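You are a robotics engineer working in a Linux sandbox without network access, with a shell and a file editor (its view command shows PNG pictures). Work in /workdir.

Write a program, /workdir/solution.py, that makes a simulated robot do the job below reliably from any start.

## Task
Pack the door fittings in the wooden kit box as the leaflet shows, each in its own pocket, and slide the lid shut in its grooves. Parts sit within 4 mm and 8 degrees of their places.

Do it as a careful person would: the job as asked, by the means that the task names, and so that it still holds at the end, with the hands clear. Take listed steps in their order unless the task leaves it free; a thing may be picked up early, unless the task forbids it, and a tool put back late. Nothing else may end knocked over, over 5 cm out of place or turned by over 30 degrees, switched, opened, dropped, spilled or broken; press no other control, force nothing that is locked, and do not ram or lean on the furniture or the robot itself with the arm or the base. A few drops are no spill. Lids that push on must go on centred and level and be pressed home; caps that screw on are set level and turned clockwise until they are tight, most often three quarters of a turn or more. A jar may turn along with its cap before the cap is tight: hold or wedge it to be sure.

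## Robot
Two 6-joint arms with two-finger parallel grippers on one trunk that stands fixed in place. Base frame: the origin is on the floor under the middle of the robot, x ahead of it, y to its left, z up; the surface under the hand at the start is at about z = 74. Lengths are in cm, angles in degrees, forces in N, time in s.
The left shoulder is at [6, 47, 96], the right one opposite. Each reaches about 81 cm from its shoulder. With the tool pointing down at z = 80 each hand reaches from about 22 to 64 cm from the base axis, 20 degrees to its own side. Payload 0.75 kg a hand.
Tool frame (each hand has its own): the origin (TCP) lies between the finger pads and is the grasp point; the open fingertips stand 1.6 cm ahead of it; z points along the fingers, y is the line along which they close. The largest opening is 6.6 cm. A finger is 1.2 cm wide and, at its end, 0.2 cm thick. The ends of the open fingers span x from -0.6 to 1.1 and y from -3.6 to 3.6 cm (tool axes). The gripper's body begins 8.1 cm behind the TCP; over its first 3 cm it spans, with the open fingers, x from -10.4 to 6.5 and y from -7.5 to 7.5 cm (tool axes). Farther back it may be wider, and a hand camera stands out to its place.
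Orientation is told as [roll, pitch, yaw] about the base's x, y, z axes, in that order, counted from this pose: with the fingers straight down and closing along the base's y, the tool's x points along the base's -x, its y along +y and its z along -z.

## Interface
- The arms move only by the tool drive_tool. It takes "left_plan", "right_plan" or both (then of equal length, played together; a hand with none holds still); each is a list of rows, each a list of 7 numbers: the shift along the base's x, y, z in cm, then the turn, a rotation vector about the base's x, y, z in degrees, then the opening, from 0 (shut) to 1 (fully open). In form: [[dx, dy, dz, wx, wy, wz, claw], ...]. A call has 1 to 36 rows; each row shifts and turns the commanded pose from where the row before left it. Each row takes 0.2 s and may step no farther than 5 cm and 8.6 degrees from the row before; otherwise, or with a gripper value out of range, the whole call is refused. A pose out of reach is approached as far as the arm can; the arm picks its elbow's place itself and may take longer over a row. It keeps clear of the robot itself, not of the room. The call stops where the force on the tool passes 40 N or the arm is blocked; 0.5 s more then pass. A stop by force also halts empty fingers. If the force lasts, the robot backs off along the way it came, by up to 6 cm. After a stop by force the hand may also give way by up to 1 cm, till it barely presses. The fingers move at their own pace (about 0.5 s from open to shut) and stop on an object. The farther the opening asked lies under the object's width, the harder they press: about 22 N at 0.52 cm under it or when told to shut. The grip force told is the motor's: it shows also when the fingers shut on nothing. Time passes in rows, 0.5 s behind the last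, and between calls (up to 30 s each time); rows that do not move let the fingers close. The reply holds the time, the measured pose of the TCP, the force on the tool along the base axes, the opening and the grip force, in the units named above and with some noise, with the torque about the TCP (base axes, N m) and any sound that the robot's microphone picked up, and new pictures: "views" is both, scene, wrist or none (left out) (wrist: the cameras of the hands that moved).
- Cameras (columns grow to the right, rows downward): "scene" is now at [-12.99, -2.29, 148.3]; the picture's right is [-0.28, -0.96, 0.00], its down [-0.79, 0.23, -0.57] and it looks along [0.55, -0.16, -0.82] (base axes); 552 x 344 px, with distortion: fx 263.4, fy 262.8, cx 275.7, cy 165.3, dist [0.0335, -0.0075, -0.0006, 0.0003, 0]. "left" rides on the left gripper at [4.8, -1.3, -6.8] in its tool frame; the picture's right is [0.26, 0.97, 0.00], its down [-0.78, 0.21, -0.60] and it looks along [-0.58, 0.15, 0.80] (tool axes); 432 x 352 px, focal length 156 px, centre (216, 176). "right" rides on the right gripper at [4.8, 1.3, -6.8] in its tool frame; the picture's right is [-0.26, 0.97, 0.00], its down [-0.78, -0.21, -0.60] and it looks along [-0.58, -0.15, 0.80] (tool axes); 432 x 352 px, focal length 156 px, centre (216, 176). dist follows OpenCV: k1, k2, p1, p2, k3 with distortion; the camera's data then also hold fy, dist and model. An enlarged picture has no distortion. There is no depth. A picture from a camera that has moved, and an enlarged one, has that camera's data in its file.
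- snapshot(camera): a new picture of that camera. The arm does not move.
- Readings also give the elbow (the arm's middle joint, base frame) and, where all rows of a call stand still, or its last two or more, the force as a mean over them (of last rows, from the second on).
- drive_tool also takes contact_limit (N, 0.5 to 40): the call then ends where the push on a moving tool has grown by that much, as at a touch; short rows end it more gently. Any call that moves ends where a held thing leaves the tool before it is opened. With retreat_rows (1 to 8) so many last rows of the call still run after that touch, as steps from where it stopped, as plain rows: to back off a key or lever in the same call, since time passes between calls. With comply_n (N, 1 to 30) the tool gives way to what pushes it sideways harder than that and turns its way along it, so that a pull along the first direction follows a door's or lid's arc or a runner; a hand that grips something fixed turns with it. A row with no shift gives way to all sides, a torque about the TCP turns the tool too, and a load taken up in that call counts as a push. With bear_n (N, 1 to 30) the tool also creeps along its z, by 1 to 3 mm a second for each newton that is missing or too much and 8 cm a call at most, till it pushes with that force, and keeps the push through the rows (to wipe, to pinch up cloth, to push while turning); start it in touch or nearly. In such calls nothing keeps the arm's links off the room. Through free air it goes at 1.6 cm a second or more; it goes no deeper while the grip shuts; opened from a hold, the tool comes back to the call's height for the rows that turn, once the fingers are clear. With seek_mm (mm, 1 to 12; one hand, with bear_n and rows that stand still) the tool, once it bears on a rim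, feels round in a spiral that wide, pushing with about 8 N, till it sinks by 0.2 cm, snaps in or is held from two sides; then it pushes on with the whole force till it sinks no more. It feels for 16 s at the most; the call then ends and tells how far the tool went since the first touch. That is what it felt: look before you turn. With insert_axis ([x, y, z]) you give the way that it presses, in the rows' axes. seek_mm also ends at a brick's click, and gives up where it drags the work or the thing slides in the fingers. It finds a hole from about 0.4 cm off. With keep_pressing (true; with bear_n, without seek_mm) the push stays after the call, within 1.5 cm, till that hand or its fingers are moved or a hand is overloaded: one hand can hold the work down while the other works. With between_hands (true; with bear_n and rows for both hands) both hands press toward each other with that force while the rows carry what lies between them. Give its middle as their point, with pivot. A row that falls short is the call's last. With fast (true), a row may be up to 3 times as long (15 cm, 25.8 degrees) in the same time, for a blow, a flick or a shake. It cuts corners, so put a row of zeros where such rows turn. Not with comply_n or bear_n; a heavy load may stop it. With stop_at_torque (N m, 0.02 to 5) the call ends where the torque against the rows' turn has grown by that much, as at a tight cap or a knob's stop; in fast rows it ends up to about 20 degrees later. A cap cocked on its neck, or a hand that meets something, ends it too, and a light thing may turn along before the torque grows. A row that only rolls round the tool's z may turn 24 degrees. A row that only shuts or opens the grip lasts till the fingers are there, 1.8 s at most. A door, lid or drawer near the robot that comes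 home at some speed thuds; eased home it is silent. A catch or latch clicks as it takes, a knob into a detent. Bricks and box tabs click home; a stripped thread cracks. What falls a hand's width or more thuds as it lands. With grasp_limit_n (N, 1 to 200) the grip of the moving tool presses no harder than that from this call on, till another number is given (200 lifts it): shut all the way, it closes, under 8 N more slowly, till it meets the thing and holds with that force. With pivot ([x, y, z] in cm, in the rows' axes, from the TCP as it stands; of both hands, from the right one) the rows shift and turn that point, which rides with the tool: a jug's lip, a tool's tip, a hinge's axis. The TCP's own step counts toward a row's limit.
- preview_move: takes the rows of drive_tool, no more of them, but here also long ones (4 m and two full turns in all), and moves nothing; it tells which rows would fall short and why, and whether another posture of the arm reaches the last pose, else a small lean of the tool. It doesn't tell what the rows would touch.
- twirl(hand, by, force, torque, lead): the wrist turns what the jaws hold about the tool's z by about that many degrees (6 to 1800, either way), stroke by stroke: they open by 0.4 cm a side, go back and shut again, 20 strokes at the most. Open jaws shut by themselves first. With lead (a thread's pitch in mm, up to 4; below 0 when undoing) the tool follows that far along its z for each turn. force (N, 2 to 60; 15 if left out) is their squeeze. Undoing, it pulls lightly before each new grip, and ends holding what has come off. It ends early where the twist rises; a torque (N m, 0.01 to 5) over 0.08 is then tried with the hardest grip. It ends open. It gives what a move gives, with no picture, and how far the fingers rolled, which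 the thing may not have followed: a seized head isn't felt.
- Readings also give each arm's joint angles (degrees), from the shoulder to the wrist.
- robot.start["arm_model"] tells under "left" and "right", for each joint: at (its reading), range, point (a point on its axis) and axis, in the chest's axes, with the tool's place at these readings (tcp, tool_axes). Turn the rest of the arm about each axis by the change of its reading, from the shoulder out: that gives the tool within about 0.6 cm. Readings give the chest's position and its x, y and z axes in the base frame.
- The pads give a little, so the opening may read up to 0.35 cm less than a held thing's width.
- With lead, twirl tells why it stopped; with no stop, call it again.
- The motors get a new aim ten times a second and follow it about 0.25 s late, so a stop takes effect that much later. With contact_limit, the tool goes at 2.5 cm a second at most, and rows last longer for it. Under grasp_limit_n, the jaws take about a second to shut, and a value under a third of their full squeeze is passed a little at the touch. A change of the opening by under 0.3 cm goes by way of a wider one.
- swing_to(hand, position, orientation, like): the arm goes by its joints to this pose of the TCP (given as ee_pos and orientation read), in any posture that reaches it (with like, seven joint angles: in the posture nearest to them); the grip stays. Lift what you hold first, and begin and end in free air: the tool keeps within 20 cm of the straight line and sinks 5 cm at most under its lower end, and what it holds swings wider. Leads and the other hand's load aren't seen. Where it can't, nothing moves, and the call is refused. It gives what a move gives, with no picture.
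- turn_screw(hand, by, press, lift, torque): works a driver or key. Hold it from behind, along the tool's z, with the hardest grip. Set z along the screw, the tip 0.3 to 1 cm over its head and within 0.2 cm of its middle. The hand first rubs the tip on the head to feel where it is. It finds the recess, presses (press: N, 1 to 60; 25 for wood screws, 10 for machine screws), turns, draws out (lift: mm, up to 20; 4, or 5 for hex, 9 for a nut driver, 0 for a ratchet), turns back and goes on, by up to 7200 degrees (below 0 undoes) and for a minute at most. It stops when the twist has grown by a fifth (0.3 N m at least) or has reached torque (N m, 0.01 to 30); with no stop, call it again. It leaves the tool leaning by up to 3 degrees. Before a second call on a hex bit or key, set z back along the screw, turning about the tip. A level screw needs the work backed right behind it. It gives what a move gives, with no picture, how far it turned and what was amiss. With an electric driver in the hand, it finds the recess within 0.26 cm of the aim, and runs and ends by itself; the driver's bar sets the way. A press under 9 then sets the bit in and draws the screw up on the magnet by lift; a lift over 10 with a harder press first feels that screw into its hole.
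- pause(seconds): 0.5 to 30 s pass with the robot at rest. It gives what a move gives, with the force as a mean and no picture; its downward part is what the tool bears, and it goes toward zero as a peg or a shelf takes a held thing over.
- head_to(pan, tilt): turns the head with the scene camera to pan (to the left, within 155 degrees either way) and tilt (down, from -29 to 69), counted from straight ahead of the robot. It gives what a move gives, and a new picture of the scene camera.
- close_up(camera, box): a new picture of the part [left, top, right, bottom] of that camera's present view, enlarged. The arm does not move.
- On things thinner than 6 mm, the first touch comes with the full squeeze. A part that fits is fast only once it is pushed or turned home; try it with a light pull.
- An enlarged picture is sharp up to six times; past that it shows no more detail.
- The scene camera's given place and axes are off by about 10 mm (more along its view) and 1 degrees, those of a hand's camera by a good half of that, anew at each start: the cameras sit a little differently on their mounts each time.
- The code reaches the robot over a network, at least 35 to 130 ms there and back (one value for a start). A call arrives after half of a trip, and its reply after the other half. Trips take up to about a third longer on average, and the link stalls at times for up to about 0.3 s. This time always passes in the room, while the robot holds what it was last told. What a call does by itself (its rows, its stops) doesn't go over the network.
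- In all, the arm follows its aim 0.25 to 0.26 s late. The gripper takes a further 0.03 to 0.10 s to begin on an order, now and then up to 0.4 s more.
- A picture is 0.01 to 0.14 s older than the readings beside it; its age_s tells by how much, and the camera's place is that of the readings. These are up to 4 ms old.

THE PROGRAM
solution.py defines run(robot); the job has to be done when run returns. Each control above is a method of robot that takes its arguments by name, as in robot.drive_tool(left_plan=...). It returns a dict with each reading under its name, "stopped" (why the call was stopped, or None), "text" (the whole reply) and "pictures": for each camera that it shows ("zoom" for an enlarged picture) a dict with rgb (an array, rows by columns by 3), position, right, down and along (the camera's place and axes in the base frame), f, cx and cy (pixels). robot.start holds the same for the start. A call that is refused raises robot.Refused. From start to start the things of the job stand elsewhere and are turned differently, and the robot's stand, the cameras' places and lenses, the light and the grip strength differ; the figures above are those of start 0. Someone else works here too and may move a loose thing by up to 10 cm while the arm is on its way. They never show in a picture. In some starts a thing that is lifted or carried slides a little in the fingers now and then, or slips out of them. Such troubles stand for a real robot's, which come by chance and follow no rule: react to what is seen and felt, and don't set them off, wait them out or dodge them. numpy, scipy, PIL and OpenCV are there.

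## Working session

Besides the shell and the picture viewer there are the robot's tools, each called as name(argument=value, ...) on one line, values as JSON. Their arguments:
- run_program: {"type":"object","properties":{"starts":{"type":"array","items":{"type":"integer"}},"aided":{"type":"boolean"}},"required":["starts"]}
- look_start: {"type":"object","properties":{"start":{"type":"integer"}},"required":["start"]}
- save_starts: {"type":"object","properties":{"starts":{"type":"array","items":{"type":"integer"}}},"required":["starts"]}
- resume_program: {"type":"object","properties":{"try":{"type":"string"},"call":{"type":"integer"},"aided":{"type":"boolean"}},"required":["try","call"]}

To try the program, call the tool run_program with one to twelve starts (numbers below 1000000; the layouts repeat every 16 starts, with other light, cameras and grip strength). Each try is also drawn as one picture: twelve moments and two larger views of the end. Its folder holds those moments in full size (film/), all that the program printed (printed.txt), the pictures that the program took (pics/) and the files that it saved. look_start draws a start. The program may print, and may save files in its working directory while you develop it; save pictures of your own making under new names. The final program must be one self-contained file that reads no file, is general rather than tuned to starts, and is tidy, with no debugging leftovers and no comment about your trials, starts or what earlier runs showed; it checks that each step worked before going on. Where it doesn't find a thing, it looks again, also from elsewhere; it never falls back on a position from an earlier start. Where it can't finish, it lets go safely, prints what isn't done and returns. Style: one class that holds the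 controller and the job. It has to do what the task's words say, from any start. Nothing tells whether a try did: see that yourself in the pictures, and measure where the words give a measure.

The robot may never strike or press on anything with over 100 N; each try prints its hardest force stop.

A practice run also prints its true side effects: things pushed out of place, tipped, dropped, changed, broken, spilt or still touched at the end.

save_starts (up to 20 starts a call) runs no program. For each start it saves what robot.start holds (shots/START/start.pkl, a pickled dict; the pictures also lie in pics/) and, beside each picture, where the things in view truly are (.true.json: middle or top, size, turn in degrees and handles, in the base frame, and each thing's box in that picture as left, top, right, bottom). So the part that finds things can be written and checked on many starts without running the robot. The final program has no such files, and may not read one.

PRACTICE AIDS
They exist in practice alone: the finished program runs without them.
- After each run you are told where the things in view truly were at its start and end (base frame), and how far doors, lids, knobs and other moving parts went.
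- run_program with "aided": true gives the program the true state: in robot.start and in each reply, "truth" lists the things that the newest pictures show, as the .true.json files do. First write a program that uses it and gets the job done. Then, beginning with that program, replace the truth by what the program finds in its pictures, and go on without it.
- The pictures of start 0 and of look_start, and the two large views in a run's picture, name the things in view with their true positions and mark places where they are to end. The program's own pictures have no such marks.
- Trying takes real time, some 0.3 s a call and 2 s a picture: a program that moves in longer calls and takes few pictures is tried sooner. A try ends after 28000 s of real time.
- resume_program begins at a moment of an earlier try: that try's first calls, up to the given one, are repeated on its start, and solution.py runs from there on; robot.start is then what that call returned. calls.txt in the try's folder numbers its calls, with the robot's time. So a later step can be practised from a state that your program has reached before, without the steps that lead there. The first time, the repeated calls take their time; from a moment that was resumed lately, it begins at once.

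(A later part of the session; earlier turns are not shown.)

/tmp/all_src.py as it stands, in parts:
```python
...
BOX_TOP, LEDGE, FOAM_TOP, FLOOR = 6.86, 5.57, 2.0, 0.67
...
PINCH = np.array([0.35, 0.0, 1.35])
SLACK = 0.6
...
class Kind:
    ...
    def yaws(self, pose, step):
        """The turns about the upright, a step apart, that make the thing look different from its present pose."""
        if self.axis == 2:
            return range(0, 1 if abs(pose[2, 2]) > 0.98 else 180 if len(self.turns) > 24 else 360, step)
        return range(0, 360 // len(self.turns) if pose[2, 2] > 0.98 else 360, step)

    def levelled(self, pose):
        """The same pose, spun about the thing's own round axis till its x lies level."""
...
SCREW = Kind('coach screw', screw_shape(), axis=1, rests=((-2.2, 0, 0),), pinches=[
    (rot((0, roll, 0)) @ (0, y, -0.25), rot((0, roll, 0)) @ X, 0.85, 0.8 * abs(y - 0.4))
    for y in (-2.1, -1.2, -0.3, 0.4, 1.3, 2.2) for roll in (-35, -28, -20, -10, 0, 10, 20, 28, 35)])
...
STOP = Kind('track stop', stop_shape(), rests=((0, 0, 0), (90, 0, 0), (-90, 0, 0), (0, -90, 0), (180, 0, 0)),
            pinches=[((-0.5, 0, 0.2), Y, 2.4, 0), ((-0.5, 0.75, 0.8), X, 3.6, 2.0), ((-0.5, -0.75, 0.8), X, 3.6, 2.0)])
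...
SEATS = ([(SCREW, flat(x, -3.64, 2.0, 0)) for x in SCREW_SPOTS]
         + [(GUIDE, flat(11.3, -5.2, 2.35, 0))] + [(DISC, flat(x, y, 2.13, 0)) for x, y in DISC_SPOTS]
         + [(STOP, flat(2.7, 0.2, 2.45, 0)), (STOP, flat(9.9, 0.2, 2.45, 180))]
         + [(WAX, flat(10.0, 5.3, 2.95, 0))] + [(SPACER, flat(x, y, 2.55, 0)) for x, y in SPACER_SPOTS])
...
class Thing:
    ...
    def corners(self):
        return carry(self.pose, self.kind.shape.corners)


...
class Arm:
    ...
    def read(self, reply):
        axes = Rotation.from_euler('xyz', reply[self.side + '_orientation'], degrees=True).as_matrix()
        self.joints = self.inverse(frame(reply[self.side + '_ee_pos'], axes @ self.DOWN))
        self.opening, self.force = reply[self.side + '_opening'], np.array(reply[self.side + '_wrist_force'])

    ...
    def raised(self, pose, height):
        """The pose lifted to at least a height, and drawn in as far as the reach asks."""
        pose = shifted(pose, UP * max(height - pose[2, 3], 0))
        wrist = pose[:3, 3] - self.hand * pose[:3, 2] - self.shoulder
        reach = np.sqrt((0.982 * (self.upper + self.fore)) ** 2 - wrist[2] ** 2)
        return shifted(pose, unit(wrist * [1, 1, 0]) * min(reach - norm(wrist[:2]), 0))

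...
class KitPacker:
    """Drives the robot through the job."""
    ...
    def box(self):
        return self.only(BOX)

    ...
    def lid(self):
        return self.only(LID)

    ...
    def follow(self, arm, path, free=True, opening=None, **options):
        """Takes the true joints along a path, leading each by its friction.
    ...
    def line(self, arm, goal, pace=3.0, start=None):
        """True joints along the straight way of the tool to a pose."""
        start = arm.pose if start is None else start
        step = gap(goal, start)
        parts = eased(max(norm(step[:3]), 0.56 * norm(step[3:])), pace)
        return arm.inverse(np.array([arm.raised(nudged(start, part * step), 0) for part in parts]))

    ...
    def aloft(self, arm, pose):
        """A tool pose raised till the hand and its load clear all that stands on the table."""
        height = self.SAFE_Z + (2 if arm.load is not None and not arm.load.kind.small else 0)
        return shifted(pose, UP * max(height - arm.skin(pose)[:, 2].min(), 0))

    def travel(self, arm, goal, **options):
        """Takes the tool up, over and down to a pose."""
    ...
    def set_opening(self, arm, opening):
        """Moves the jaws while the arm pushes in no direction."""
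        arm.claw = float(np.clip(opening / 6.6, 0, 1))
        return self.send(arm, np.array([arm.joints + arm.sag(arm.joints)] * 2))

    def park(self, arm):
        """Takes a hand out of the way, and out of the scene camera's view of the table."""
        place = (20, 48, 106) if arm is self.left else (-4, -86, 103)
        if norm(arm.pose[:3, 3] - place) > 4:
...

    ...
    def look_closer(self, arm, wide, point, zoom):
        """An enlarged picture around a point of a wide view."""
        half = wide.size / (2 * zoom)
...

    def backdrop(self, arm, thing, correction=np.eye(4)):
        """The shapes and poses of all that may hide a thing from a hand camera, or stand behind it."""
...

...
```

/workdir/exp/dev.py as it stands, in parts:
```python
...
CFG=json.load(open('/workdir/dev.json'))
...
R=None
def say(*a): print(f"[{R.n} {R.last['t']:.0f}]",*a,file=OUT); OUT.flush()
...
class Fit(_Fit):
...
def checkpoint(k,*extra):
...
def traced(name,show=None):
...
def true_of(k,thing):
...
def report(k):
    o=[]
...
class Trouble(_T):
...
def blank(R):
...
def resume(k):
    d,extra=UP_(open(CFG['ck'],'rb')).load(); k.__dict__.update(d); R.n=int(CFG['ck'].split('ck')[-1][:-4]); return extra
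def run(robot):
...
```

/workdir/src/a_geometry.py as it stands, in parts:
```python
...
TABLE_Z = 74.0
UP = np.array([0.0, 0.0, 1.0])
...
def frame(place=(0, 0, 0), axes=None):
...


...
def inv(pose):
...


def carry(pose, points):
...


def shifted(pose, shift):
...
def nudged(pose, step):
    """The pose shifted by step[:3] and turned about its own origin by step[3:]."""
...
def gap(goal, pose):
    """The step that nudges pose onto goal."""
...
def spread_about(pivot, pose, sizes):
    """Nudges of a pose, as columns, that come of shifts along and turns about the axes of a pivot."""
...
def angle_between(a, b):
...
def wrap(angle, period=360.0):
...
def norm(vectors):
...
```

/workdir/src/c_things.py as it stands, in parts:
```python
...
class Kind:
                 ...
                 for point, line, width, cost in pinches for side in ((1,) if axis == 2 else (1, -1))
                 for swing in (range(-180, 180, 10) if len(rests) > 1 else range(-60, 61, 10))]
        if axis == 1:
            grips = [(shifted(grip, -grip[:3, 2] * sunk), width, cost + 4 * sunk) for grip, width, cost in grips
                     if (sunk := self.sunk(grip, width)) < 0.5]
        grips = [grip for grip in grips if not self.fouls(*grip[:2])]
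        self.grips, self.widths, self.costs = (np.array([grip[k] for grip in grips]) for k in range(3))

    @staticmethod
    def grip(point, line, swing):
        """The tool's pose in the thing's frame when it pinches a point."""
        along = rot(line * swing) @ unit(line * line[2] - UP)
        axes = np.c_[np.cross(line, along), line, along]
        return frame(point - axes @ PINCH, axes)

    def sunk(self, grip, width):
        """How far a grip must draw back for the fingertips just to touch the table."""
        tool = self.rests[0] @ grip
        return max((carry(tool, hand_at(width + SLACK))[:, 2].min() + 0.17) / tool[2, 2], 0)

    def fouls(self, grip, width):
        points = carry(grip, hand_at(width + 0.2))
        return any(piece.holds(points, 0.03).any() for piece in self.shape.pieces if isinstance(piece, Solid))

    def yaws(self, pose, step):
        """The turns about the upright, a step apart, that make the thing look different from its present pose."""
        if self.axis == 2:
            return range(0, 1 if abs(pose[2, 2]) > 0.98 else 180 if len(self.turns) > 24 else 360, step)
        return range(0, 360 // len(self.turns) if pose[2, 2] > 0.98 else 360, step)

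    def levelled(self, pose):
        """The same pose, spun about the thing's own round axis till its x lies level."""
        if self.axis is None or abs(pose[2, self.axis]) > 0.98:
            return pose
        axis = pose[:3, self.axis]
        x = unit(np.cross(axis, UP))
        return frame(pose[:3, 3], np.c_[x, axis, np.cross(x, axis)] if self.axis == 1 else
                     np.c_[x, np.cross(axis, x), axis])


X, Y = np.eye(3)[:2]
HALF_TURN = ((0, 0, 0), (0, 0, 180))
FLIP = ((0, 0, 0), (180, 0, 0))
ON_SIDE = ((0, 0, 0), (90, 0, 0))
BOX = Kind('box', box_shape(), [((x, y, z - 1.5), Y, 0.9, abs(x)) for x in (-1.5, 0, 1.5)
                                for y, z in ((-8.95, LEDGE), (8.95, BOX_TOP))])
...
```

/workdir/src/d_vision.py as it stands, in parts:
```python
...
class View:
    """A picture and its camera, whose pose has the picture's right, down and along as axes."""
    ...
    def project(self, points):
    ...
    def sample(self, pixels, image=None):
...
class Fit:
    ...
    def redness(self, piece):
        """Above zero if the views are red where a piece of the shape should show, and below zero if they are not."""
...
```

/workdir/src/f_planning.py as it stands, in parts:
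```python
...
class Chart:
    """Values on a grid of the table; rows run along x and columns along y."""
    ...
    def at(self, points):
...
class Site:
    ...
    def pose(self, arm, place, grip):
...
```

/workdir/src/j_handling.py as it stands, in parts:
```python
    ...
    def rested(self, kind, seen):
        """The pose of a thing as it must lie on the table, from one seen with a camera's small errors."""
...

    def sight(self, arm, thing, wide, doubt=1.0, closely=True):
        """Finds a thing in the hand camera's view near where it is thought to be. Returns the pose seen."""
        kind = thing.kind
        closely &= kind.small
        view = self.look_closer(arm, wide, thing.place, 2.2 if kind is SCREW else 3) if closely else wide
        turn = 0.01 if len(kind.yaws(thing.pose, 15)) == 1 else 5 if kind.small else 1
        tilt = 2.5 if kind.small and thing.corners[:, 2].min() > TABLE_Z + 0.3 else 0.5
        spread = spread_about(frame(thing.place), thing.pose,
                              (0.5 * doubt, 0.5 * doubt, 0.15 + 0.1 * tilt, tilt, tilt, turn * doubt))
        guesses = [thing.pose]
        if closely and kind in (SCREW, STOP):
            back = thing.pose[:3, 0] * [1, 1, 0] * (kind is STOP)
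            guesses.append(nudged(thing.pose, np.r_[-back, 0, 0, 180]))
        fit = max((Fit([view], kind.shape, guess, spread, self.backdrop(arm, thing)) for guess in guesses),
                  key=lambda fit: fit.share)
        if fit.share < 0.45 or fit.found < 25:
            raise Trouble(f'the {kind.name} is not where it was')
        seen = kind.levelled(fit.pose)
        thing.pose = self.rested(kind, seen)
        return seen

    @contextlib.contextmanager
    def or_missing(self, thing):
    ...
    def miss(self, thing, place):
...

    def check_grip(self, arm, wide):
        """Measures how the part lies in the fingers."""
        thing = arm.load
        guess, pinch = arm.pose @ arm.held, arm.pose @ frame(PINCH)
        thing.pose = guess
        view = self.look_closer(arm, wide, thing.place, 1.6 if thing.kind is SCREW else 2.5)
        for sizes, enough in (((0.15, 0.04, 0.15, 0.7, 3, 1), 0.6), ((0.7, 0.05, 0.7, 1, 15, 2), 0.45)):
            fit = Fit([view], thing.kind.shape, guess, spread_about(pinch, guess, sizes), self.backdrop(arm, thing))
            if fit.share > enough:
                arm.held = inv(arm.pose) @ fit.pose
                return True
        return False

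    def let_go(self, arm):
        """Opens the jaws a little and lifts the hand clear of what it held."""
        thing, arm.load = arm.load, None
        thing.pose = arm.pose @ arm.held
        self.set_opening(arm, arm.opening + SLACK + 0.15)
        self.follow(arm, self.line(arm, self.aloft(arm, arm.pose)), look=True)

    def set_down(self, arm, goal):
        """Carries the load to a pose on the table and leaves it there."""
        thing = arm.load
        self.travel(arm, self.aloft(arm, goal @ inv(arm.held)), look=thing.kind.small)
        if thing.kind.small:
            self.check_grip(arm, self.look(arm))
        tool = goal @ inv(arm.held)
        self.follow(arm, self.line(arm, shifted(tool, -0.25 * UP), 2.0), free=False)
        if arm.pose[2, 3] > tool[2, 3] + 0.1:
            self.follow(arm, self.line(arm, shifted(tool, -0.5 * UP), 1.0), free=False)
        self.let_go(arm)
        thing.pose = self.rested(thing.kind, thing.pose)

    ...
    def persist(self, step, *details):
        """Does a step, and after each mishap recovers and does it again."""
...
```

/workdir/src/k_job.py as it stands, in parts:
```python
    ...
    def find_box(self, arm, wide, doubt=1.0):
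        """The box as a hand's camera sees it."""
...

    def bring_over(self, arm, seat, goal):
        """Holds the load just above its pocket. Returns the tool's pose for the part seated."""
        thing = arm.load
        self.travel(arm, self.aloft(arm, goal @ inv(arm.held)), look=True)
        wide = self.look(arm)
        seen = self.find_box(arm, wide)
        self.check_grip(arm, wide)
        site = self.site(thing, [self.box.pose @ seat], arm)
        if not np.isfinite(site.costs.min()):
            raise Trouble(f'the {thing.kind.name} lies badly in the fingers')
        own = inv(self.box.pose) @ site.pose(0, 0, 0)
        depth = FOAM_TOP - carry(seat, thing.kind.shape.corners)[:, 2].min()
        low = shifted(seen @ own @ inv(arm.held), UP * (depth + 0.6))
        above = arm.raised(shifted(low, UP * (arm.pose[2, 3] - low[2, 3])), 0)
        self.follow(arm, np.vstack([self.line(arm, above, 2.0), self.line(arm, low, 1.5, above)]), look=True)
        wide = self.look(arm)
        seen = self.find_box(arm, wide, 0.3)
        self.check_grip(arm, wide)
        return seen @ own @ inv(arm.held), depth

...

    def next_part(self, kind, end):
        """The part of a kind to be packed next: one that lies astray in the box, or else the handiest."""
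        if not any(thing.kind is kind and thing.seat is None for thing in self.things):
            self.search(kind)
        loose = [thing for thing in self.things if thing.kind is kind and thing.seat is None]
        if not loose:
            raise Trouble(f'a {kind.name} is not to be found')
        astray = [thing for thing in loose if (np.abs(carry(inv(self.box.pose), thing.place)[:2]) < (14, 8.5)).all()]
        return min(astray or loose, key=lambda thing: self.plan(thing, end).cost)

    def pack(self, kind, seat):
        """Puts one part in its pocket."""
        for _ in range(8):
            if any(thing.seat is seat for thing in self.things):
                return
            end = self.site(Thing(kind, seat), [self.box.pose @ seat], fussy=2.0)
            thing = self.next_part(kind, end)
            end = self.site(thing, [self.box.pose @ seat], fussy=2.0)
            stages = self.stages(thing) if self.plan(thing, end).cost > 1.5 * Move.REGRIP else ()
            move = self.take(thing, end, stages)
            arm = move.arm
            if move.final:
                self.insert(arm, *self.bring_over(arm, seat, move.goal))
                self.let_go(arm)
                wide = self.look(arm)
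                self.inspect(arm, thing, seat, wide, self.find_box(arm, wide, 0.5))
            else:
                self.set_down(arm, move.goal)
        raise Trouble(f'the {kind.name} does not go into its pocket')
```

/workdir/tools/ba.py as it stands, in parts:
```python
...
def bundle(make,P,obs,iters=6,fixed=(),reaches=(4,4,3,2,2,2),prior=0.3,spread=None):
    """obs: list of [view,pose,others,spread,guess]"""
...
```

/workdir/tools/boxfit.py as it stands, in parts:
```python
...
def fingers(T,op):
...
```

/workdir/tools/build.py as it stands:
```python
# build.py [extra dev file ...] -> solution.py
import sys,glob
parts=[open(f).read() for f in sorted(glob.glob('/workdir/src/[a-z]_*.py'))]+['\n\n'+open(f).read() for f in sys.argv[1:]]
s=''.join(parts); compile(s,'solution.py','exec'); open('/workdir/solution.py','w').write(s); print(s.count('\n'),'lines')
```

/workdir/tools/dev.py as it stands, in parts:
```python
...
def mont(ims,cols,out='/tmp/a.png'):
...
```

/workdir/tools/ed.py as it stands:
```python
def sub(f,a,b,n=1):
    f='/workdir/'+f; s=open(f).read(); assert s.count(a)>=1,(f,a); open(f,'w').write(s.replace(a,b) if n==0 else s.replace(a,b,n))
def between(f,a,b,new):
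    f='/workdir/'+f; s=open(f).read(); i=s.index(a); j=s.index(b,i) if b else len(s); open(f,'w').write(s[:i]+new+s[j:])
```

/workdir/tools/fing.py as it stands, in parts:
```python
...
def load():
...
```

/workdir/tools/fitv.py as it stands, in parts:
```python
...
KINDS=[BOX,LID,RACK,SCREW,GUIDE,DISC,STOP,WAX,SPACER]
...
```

```bash
cd /workdir; python3 - <<'E'
exec(open('tools/ed.py').read())
between('src/j_handling.py',"    def sight(self","    @contextlib",'''    @staticmethod
    def match(view, kind, guess, spreads, others):
        """Fits a thing near a guess. A fit with a wider spread is believed only where it is clearly better."""
        best = None
        for spread in spreads:
            fit = Fit([view], kind.shape, guess, spread, others)
            if best is None or (fit.share > best.share + 0.08 and fit.found > 0.8 * best.found):
                best = fit
            if best.share > 0.85:
                break
        return best

    def sight(self, arm, thing, wide, doubt=1.0, closely=True):
        """Finds a thing in the hand camera's view near where it is thought to be. Returns the pose seen."""
        kind = thing.kind
        closely &= kind.small
        view = self.look_closer(arm, wide, thing.place, 2.2 if kind is SCREW else 3) if closely else wide
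        turn = 0.01 if len(kind.yaws(thing.pose, 15)) == 1 else 5 if kind.small else 1
        tilts = (2.5, 10) if kind.small and thing.corners[:, 2].min() > TABLE_Z + 0.3 else (0.5,)
        guesses = [thing.pose]
        if closely and kind in (SCREW, STOP):
            back = thing.pose[:3, 0] * (kind is STOP)
            guesses.append(nudged(thing.pose, np.r_[-back, 180 * (thing.pose[:3, 2] if kind is STOP else UP)]))
        fits = []
        for guess in guesses:
            spreads = [spread_about(frame(thing.place), guess,
                                    (0.5 * doubt, 0.5 * doubt, 0.17 + 0.04 * tilt, tilt, tilt, turn * doubt))
                       for tilt in tilts]
            fits.append(self.match(view, kind, guess, spreads, self.backdrop(arm, thing)))
        fit = max(fits, key=lambda fit: fit.share + (3 * fit.redness(kind.shape.pieces[-1]) if kind is STOP else 0))
        if fit.share < 0.4 or fit.found < 25:
            raise Trouble(f'the {kind.name} is not where it was')
        seen = kind.levelled(fit.pose)
        thing.pose = self.rested(kind, seen)
        return seen

''')
between('src/j_handling.py',"    def check_grip(","    def set_down",'''    def check_grip(self, arm, wide):
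        """Measures how the part lies in the fingers."""
        thing = arm.load
        thing.pose, pinch = arm.pose @ arm.held, arm.pose @ frame(PINCH)
        view = self.look_closer(arm, wide, thing.place, 1.6 if thing.kind is SCREW else 2.5)
        spreads = [spread_about(pinch, thing.pose, sizes)
                   for sizes in ((0.06, 0.02, 0.06, 0.3, 1.2, 0.4), (0.5, 0.05, 0.5, 1, 12, 2))]
        fit = self.match(view, thing.kind, thing.pose, spreads, self.backdrop(arm, thing))
        if fit.share > 0.42 and fit.found > 25:
            thing.pose, arm.held = fit.pose, inv(arm.pose) @ fit.pose

    def let_go(self, arm):
        """Opens the jaws a little and lifts the hand clear of what it held."""
        thing, arm.load = arm.load, None
        thing.pose = arm.pose @ arm.held
        self.set_opening(arm, arm.opening + SLACK + 0.15)
        try:
            self.follow(arm, self.line(arm, self.aloft(arm, arm.pose)), look=True)
        except Trouble:
            self.follow(arm, self.line(arm, self.aloft(arm, arm.pose)), look=True)

''')
between('src/k_job.py',"    def bring_over(","    def next_part",'''    def aim_at(self, arm, seat, doubt=0.3):
        """Looks at the box and the load. Returns the tool's pose for the part seated, and the height to let go at."""
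        thing, wide = arm.load, self.look(arm)
        seen = self.find_box(arm, wide, doubt)
        self.check_grip(arm, wide)
        lifts = (0.0, 0.15, 0.3, 0.45)
        site = self.site(thing, [shifted(self.box.pose @ seat, lift * UP) for lift in lifts], arm, half=16)
        usable = np.flatnonzero(np.isfinite(site.costs[0, :, 0]))
        if not len(usable):
            raise Trouble(f'the {thing.kind.name} lies badly in the fingers')
        lift = lifts[usable[0]]
        return seen @ inv(self.box.pose) @ shifted(site.pose(0, usable[0], 0), -lift * UP) @ inv(arm.held), lift

    def hover(self, arm, tool, height):
        """Brings the tool down to a height over a pose, and takes a picture."""
        low = shifted(tool, UP * height)
        start = shifted(arm.pose, UP * max(low[2, 3] + 0.4 - arm.pose[2, 3], 0))
        above = arm.raised(shifted(low, UP * (start[2, 3] - low[2, 3])), 0)
        legs = [self.line(arm, start, 1.5)] if start[2, 3] > arm.pose[2, 3] else []
        self.follow(arm, np.vstack(legs + [self.line(arm, above, 2.0, start), self.line(arm, low, 1.2, above)]),
                    look=True)

    def sink(self, arm, tool, rim, lowest):
        """Lowers the load from just over the rim, in steps so short that it never presses hard. Tells if it got in."""
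        over = shifted(tool, UP * (rim + 0.15))
        height, path = rim - 0.3, [self.line(arm, over, 0.8)]
        while True:
            path.append(self.line(arm, shifted(tool, UP * max(height, lowest - 0.1)), 0.6, over))
            self.follow(arm, np.vstack(path), free=False)
            reached, over, path = arm.pose[2, 3] - tool[2, 3], arm.pose, []
            if reached < min(lowest + 0.22, rim - 0.35):
                return True
            if reached > max(height, lowest - 0.1) + 0.19:
                return False
            height = reached - (0.35 if reached > rim - 0.5 else 0.55)

    @staticmethod
    def sits(kind, pose, seat, lift=0.0):
        """Whether a part at a pose in the box is down in its pocket."""
        top, due = (carry(each, kind.shape.corners)[:, 2].max() for each in (pose, seat))
        return top < due + lift + 0.4 and norm(pose[:2, 3] - seat[:2, 3]) < 0.4

    def insert(self, arm, seat, goal):
        """Lowers the load into its pocket. Where it lands on the rim, it is lifted and aimed anew."""
        thing = arm.load
        rim = FOAM_TOP - carry(seat, thing.kind.shape.corners)[:, 2].min()
        self.travel(arm, self.aloft(arm, goal @ inv(arm.held)), look=True)
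        tool, lift = self.aim_at(arm, seat, 1.0)
        belief = Chart((-0.3, -0.3), (0.3, 0.3), 0.02, 0)
        spots = belief.spots()
        belief.values = 1 / (1 + (norm(spots) / 0.12) ** 2) ** 2
        for _ in range(16):
            chances = ndimage.gaussian_filter(belief.values, 4)
            offset = np.r_[spots[np.unravel_index(chances.argmax(), chances.shape)], 0]
            self.hover(arm, shifted(tool, offset), rim + 0.35)
            tool, lift = self.aim_at(arm, seat)
            if self.sink(arm, shifted(tool, offset), rim, lift):
                wide = self.look(arm)
                seen = self.find_box(arm, wide, 0.3)
                self.check_grip(arm, wide)
                if self.sits(thing.kind, inv(seen) @ thing.pose, seat, lift):
                    return
                self.hover(arm, arm.pose, rim + 0.8)
                tool, lift = self.aim_at(arm, seat)
            else:
                landed = (arm.pose @ arm.held)[:2, 3] - (tool @ arm.held)[:2, 3]
                belief.values *= 1 - 0.7 * np.exp(-(norm(spots - landed) / 0.07) ** 2)
        raise Trouble(f'the {thing.kind.name} does not find its pocket')

    def inspect(self, arm, thing, seat, wide, seen):
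        """Measures how a part lies in the box, and takes note of whether it is in its seat."""
        kind, correction, guess = thing.kind, seen @ inv(self.box.pose), seen @ seat
        view = self.look_closer(arm, wide, guess[:3, 3], 2.2 if kind is SCREW else 3)
        free = np.r_[np.ones(3), np.arange(3) != kind.axis] + 0.01
        spreads = [spread_about(guess, guess, free * sizes)
                   for sizes in ((0.06, 0.06, 0.08, 1, 1, 1), (0.3, 0.3, 0.6, 12, 12, 4))]
        fit = self.match(view, kind, guess, spreads, self.backdrop(arm, thing, correction))
        thing.seat, thing.pose = None, inv(correction) @ fit.pose
        if fit.share < 0.42:
            self.miss(thing, thing.place)
            raise Trouble(f'the {kind.name} is not in its pocket')
        if self.sits(kind, inv(seen) @ fit.pose, seat):
            thing.seat, thing.pose = seat, self.box.pose @ seat

''')
sub('src/k_job.py',"self.insert(arm, *self.bring_over(arm, seat, move.goal))","self.insert(arm, seat, move.goal)")
E
cat > exp/e6.py <<'E'
_sink=KitPacker.sink
def sink(s,arm,tool,rim,lowest):
    h=gap(arm.pose,tool); n=R.n; r=_sink(s,arm,tool,rim,lowest); t=true_of(s,arm.load); bx=true_of(s,s.box)
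    say('  sink',arm.load.kind.name.split()[-1],r,R.n-n,'hover',h[:2],'end',gap(arm.pose,tool),f'rim {rim:.2f} lift {lowest}','Fz',arm.force[2],'tilt',t and t['tilt']); return r
KitPacker.sink=sink
traced('sits',lambda s,r,kind,pose,seat,*a:f"{r} {pose[:3,3]-seat[:3,3]} {angle_between(pose[:3,1 if kind is SCREW else 2],seat[:3,1 if kind is SCREW else 2]):.0f}")
KitPacker.sits=(lambda f:lambda s,*a:f(s,*a))(KitPacker.sits)
def main(R):
    k=blank(R); first=0
    if CFG.get('ck'): first=resume(k)[1]
    else:
        k.persist(k.calibrate); say('cal',k.box.place,k.lid.place); report(k); checkpoint(k,'lid',-2)
        first=-2
    if first<-1: k.persist(k.set_lid_aside); checkpoint(k,'draw',-1)
    if first<0: k.persist(k.draw_box); report(k)
    for i,(kind,seat) in list(enumerate(SEATS))[max(first,0):CFG.get('last',14)]:
        checkpoint(k,'pack',i); k.persist(k.pack,kind,seat)
    for a in k.arms: k.park(a)
    checkpoint(k,'lid',14)
E
python3 - <<'E'
exec(open('/workdir/tools/ed.py').read())
sub('exp/e6.py',"""traced('sits',lambda s,r,kind,pose,seat,*a:f"{r} {pose[:3,3]-seat[:3,3]} {angle_between(pose[:3,1 if kind is SCREW else 2],seat[:3,1 if kind is SCREW else 2]):.0f}")
KitPacker.sits=(lambda f:lambda s,*a:f(s,*a))(KitPacker.sits)
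""","""_sits=KitPacker.sits
def sits(kind,pose,seat,*a):
    r=_sits(kind,pose,seat,*a); j=1 if kind is SCREW else 2; say('  sits',r,pose[:3,3]-seat[:3,3],int(wrap(angle_between(pose[:3,j],seat[:3,j]),180))); return r
KitPacker.sits=staticmethod(sits)
""")
sub('exp/dev.py',"k.__dict__.update(d);","k.__dict__.update(d); [setattr(t,'seat',min((x for _,x in SEATS),key=lambda x:norm(x[:3,3]-t.seat[:3,3]))) for t in k.things if t.seat is not None];")
E
echo '{"ck":"/workdir/runs/014_start0/dbg/ck136.pkl"}' > dev.json; python3 tools/build.py exp/dev.py exp/e6.py
```

```text
2069 lines
```

resume_program(try="014_start0", call=136, aided=true)

```text
start 0: the program ran to its end; ended at 696 s after 177 calls; force stops 0; side effects: none; picture: runs/020_start0/film.png
truly, at the start (base frame, cm): wooden kit box middle [59.1, -4.6, 77.4], turned -87.0 degrees; sliding lid middle [36.0, -5.3, 75.2], turned -91.0 degrees; wall spacer middle [29.4, 29.0, 75.9], turned -141.0 degrees; wall spacer middle [34.7, 28.0, 75.9], turned -63.0 degrees; wall spacer middle [28.2, 12.9, 75.9], turned 19.0 degrees; wall spacer middle [40.1, 25.1, 75.9], turned -42.0 degrees; coach screw middle [54.6, 25.0, 75.2], turned 173.0 degrees; coach screw middle [43.0, 16.6, 74.6], turned 124.0 degrees; coach screw middle [57.6, 32.1, 74.6], turned -91.0 degrees; coach screw middle [60.5, 13.4, 74.6], turned 89.0 degrees; track stop middle [40.0, -32.8, 75.8], turned -47.0 degrees; track stop middle [32.8, -35.4, 75.8], turned -106.0 degrees; anti-jump disc middle [56.2, -25.3, 74.9], turned 16.0 degrees; anti-jump disc middle [58.2, -35.0, 74.9], turned -40.0 degrees; floor guide middle [70.1, -43.5, 75.7], turned -75.0 degrees; wax pot middle [66.6, -24.4, 76.3], turned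 95.0 degrees
truly, at the end (base frame, cm): wooden kit box middle [35.4, -6.0, 77.4], turned -90.0 degrees; sliding lid middle [27.2, -74.5, 75.2], turned -81.0 degrees; wall spacer middle [40.9, 5.3, 76.5], turned 80.0 degrees; wall spacer middle [41.0, -4.0, 76.5], turned -134.0 degrees; wall spacer middle [40.8, -8.6, 76.5], turned -68.0 degrees; wall spacer middle [40.9, 0.7, 76.5], turned -95.0 degrees; coach screw middle [31.7, -2.6, 76.0], turned -90.0 degrees; coach screw middle [31.7, 3.0, 76.0], turned -90.0 degrees; coach screw middle [31.8, 5.8, 76.0], turned -90.0 degrees; coach screw middle [31.7, 0.3, 76.0], turned -90.0 degrees; track stop middle [35.7, -8.7, 76.4], turned -90.0 degrees; track stop middle [35.6, -16.0, 76.4], turned 90.0 degrees; anti-jump disc middle [30.1, -7.3, 76.1], turned 16.0 degrees; anti-jump disc middle [30.1, -12.2, 76.1], turned -41.0 degrees; floor guide middle [30.1, -17.4, 76.3], turned -90.0 degrees; wax pot middle [40.7, -16.0, 76.9], turned 18.0 degrees
```

```bash
cd /workdir; grep -v -E '    fit|settle' runs/020_start0/out.txt | cut -c1-190 | head -120
```

```text
[136 353] CK 136 pack 4
[141 373]   grip floor guide at [ 69.97 -43.3   75.7 ] right cost 10.1 tilt 19 final True op 3.0->0.54 held-plan [0.   0.   0.2  0.   0.02 0.  ]
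[148 387]   sink guide True 3 hover [-0.1  -0.15] end [-0.01 -0.01 -0.01 -0.13  0.26 -0.32] rim 1.35 lift 0.0 Fz 3.7 tilt 1
[150 388]   sits True [ 0.09 -0.08  0.02] 0
[153 391]   sits True [ 0.08 -0.05 -0.01] 0
[153 391]   inspect floor guide seated True TRUE [ 0.1  -0.1  -0.05] yaw 0 tilt 0
[153 391] CK 153 pack 5
[157 400]   grip anti-jump disc at [ 56.05 -25.1   74.91] right cost 0.1 tilt 0 final True op 5.1->3.22 held-plan [-0.06  0.   -0.06  0.   -0.04  0.  ]
[162 410]   sink disc False 1 hover [-0.01  0.01] end [ 0.08  0.06  0.74  0.38 -0.17 -0.08] rim 0.78 lift 0.0 Fz 7.2 tilt 1
[167 417]   sink disc True 3 hover [0.13 0.08] end [ 0.03 -0.01  0.06 -0.07 -0.1   0.04] rim 0.78 lift 0.0 Fz 5.6 tilt 1
[169 418]   sits True [ 0.09 -0.03  0.01] 0
[172 421]   sits True [ 0.07 -0.06 -0.  ] 0
[172 421]   inspect anti-jump disc seated True TRUE [ 0.1   0.   -0.03] yaw 106 tilt 0
[172 421] CK 172 pack 6
[176 432]   grip anti-jump disc at [ 58.11 -34.81  74.91] right cost 0.4 tilt 0 final True op 5.1->3.24 held-plan [-0.14  0.    0.07  0.   -0.49  0.  ]
[182 443]   sink disc True 2 hover [-0.03 -0.06] end [ 0.01  0.04  0.03 -0.01  0.03 -0.13] rim 0.78 lift 0.0 Fz 3.4 tilt 1
[184 444]   sits True [-0.03  0.    0.07] 0
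[187 447]   sits True [-0.15 -0.15 -0.06] 0
[187 447]   inspect anti-jump disc seated True TRUE [-0.1  -0.   -0.03] yaw 49 tilt 0
[187 447] CK 187 pack 7
[191 456]   grip track stop at [ 40.01 -32.65  75.8 ] right cost 0.5 tilt 0 final True op 4.1->2.36 held-plan [-0.08  0.   -0.08  0.   -0.26  0.  ]
[200 471]   sink stop True 5 hover [-0.19  0.13] end [ 0.03 -0.01  0.05  0.13 -0.21 -0.24] rim 1.35 lift 0.0 Fz 0.9 tilt 0
[202 472]   sits True [0.   0.03 0.04] 0
[205 475]   sits True [ 0.04  0.04 -0.27] 0
[205 475]   inspect track stop seated True TRUE [-0.    0.1  -0.05] yaw 0 tilt 0
[205 475] CK 205 pack 8
[209 485]   grip track stop at [ 32.72 -35.32  75.8 ] right cost 1.0 tilt 2 final True op 4.1->2.38 held-plan [-0.04  0.   -0.03  0.   -0.14  0.  ]
[218 504]   sink stop True 5 hover [-0.11  0.04] end [ 0.    0.01 -0.05  0.25  0.01  0.08] rim 1.35 lift 0.0 Fz 2.8 tilt 0
[220 505]   sits True [ 0.02 -0.03 -0.08] 0
[223 509]   sits True [ 0.11 -0.05 -0.09] 0
[223 509]   inspect track stop seated True TRUE [ 0.1  -0.   -0.05] yaw -180 tilt 0
[223 509] CK 223 pack 9
[228 524]   grip wax pot at [ 66.43 -24.23  76.3 ] right cost 3.5 tilt 20 final True op 4.8->2.96 held-plan [-0.09  0.    0.19  0.   -0.12  0.  ]
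[237 545]   sink pot True 4 hover [-0.09 -0.04] end [ 0.05  0.05 -0.02  0.15 -0.12  0.21] rim 1.35 lift 0.0 Fz 3.5 tilt 0
[239 546]   sits True [-0.08  0.05 -0.02] 0
[242 550]   sits True [-0.06  0.05 -0.13] 0
[242 550]   inspect wax pot seated True TRUE [ 0.    0.   -0.05] yaw 108 tilt 0
[242 550] CK 242 pack 10
[248 569]   grip wall spacer at [29.33 29.06 75.91] left cost 3.5 tilt 20 final True op 4.3->2.54 held-plan [-0.06  0.   -0.07  0.   -0.29  0.  ]
[255 584]   sink spacer True 3 hover [-0.03 -0.15] end [-0.02  0.08 -0.06  0.09  0.01  0.22] rim 1.36 lift 0.0 Fz 5.7 tilt 0
[257 585]   sits True [-0.08 -0.04 -0.06] 0
[260 589]   sits True [-0.07 -0.04 -0.08] 0
[260 589]   inspect wall spacer seated True TRUE [-0.1   0.   -0.05] yaw 170 tilt 0
[260 589] CK 260 pack 11
[264 598]   grip wall spacer at [39.99 25.23 75.91] left cost 1.0 tilt 10 final True op 4.3->2.54 held-plan [ 0.04  0.    0.07  0.   -0.12  0.  ]
[272 614]   sink spacer True 4 hover [ 0.02 -0.03] end [-0.07  0.07  0.04  0.21  0.21  0.25] rim 1.36 lift 0.0 Fz 2.2 tilt 0
[274 614]   sits True [-0.07 -0.09  0.01] 0
[277 618]   sits True [-0.07 -0.03 -0.07] 0
[277 618]   inspect wall spacer seated True TRUE [-0.1   0.   -0.05] yaw -5 tilt 0
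[277 618] CK 277 pack 12
[281 628]   grip wall spacer at [34.59 28.2  75.91] left cost 2.5 tilt 10 final True op 4.3->2.48 held-plan [ 0.03  0.   -0.11  0.   -0.01  0.  ]
[288 641]   sink spacer True 3 hover [-0.12 -0.  ] end [ 0.05  0.04 -0.09  0.44  0.2   0.14] rim 1.36 lift 0.0 Fz 7.6 tilt 0
[290 642]   sits True [-0.04  0.03 -0.1 ] 0
[293 645]   sits True [-0.03  0.05 -0.08] 0
[293 645]   inspect wall spacer seated True TRUE [ 0.    0.1  -0.05] yaw -44 tilt 0
[293 645] CK 293 pack 13
[299 669]   grip wall spacer at [27.98 12.95 75.91] right cost 3.7 tilt 19 final True op 3.9->2.52 held-plan [0.17 0.   0.36 0.   0.06 0.  ]
[307 684]   sink spacer True 4 hover [-0.15 -0.19] end [-0.01  0.05 -0.06  0.17  0.31 -0.1 ] rim 1.36 lift 0.0 Fz 3.9 tilt 0
[309 684]   sits True [-0.02 -0.02 -0.07] 0
[312 688]   sits True [-0.01 -0.04 -0.17] 0
[312 688]   inspect wall spacer seated True TRUE [ 0.   -0.1  -0.05] yaw 22 tilt 0
[313 696] CK 313 lid 14
[313 696] END real 590 cpu 35
```

```bash
cd /workdir
python3 -c "
import cv2
im=cv2.imread('runs/020_start0/film.png'); print(im.shape); h=im.shape[0]; cv2.imwrite('/tmp/a.png',im[int(h*.55):])"
```

```text
(1000, 1280, 3)
```

View /tmp/a.png

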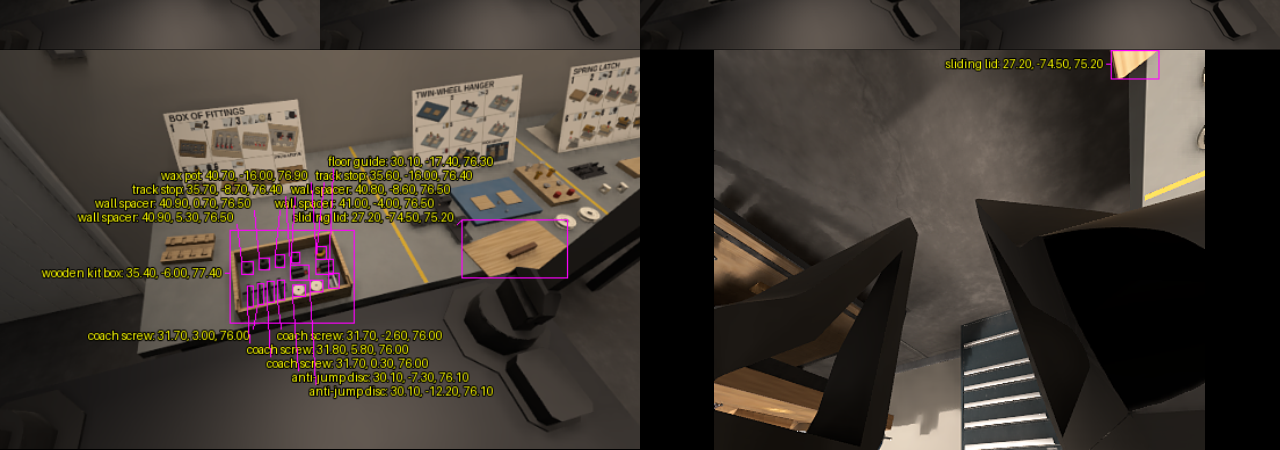

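```bash
cd /workdir; ls runs/014_start6/dbg | grep over | head; cat > /tmp/l1.py <<'E'
__name__='x'
exec(open('/workdir/tools/fitv.py').read())
import io
class UP_(pickle.Unpickler):
    def persistent_load(s,p): return KINDS[p[1]] if p[0]=='k' else globals()[p[1]]
def loadck(f):
    d,e=UP_(open(f,'rb')).load(); k=KitPacker.__new__(KitPacker); k.__dict__.update(d); return k
def topimg(f,x0=12,x1=85,y0=-105,y1=50,c=.125,z=74):
    p,pose=pickle.load(open(f[:-4]+'.pkl','rb')); p['rgb']=cv2.imread(f)[:,:,::-1]; v=View(p,pose)
    X_,Y_=np.meshgrid(np.arange(x1,x0,-c),np.arange(y1,y0,-c),indexing='ij'); P=np.dstack([X_,Y_,0*X_+z])
    return (255*(v.sample(v.project(P),v.rgb)[:,:,::-1]/255)**.7).astype(np.uint8),P
if __name__=='x' and len(sys.argv)>1:
    k=loadck('runs/014_start6/dbg/ck30.pkl'); O=sorted(glob.glob('runs/014_start6/dbg/over*.png'),key=lambda f:int(f.split('over')[1][:-4]))
    a,P=topimg(O[1]); b,_=topimg(O[2]); m=k.clutter.at(P)>75; a=a.copy()
    cv2.drawContours(a,cv2.findContours(m.astype(np.uint8),cv2.RETR_LIST,cv2.CHAIN_APPROX_NONE)[0],-1,(0,0,255),1)
    cv2.drawContours(a,cv2.findContours((k.table.at(P)>0).astype(np.uint8),cv2.RETR_LIST,cv2.CHAIN_APPROX_NONE)[0],-1,(0,255,0),1)
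    mont([a,b],1)
E
cp /tmp/l1.py tools/ck.py; python3 /tmp/l1.py 1
```

```text
over185.pkl
over185.png
over199.pkl
over199.png
over213.pkl
over213.png
over248.pkl
over248.png
over30.pkl
over30.png
```

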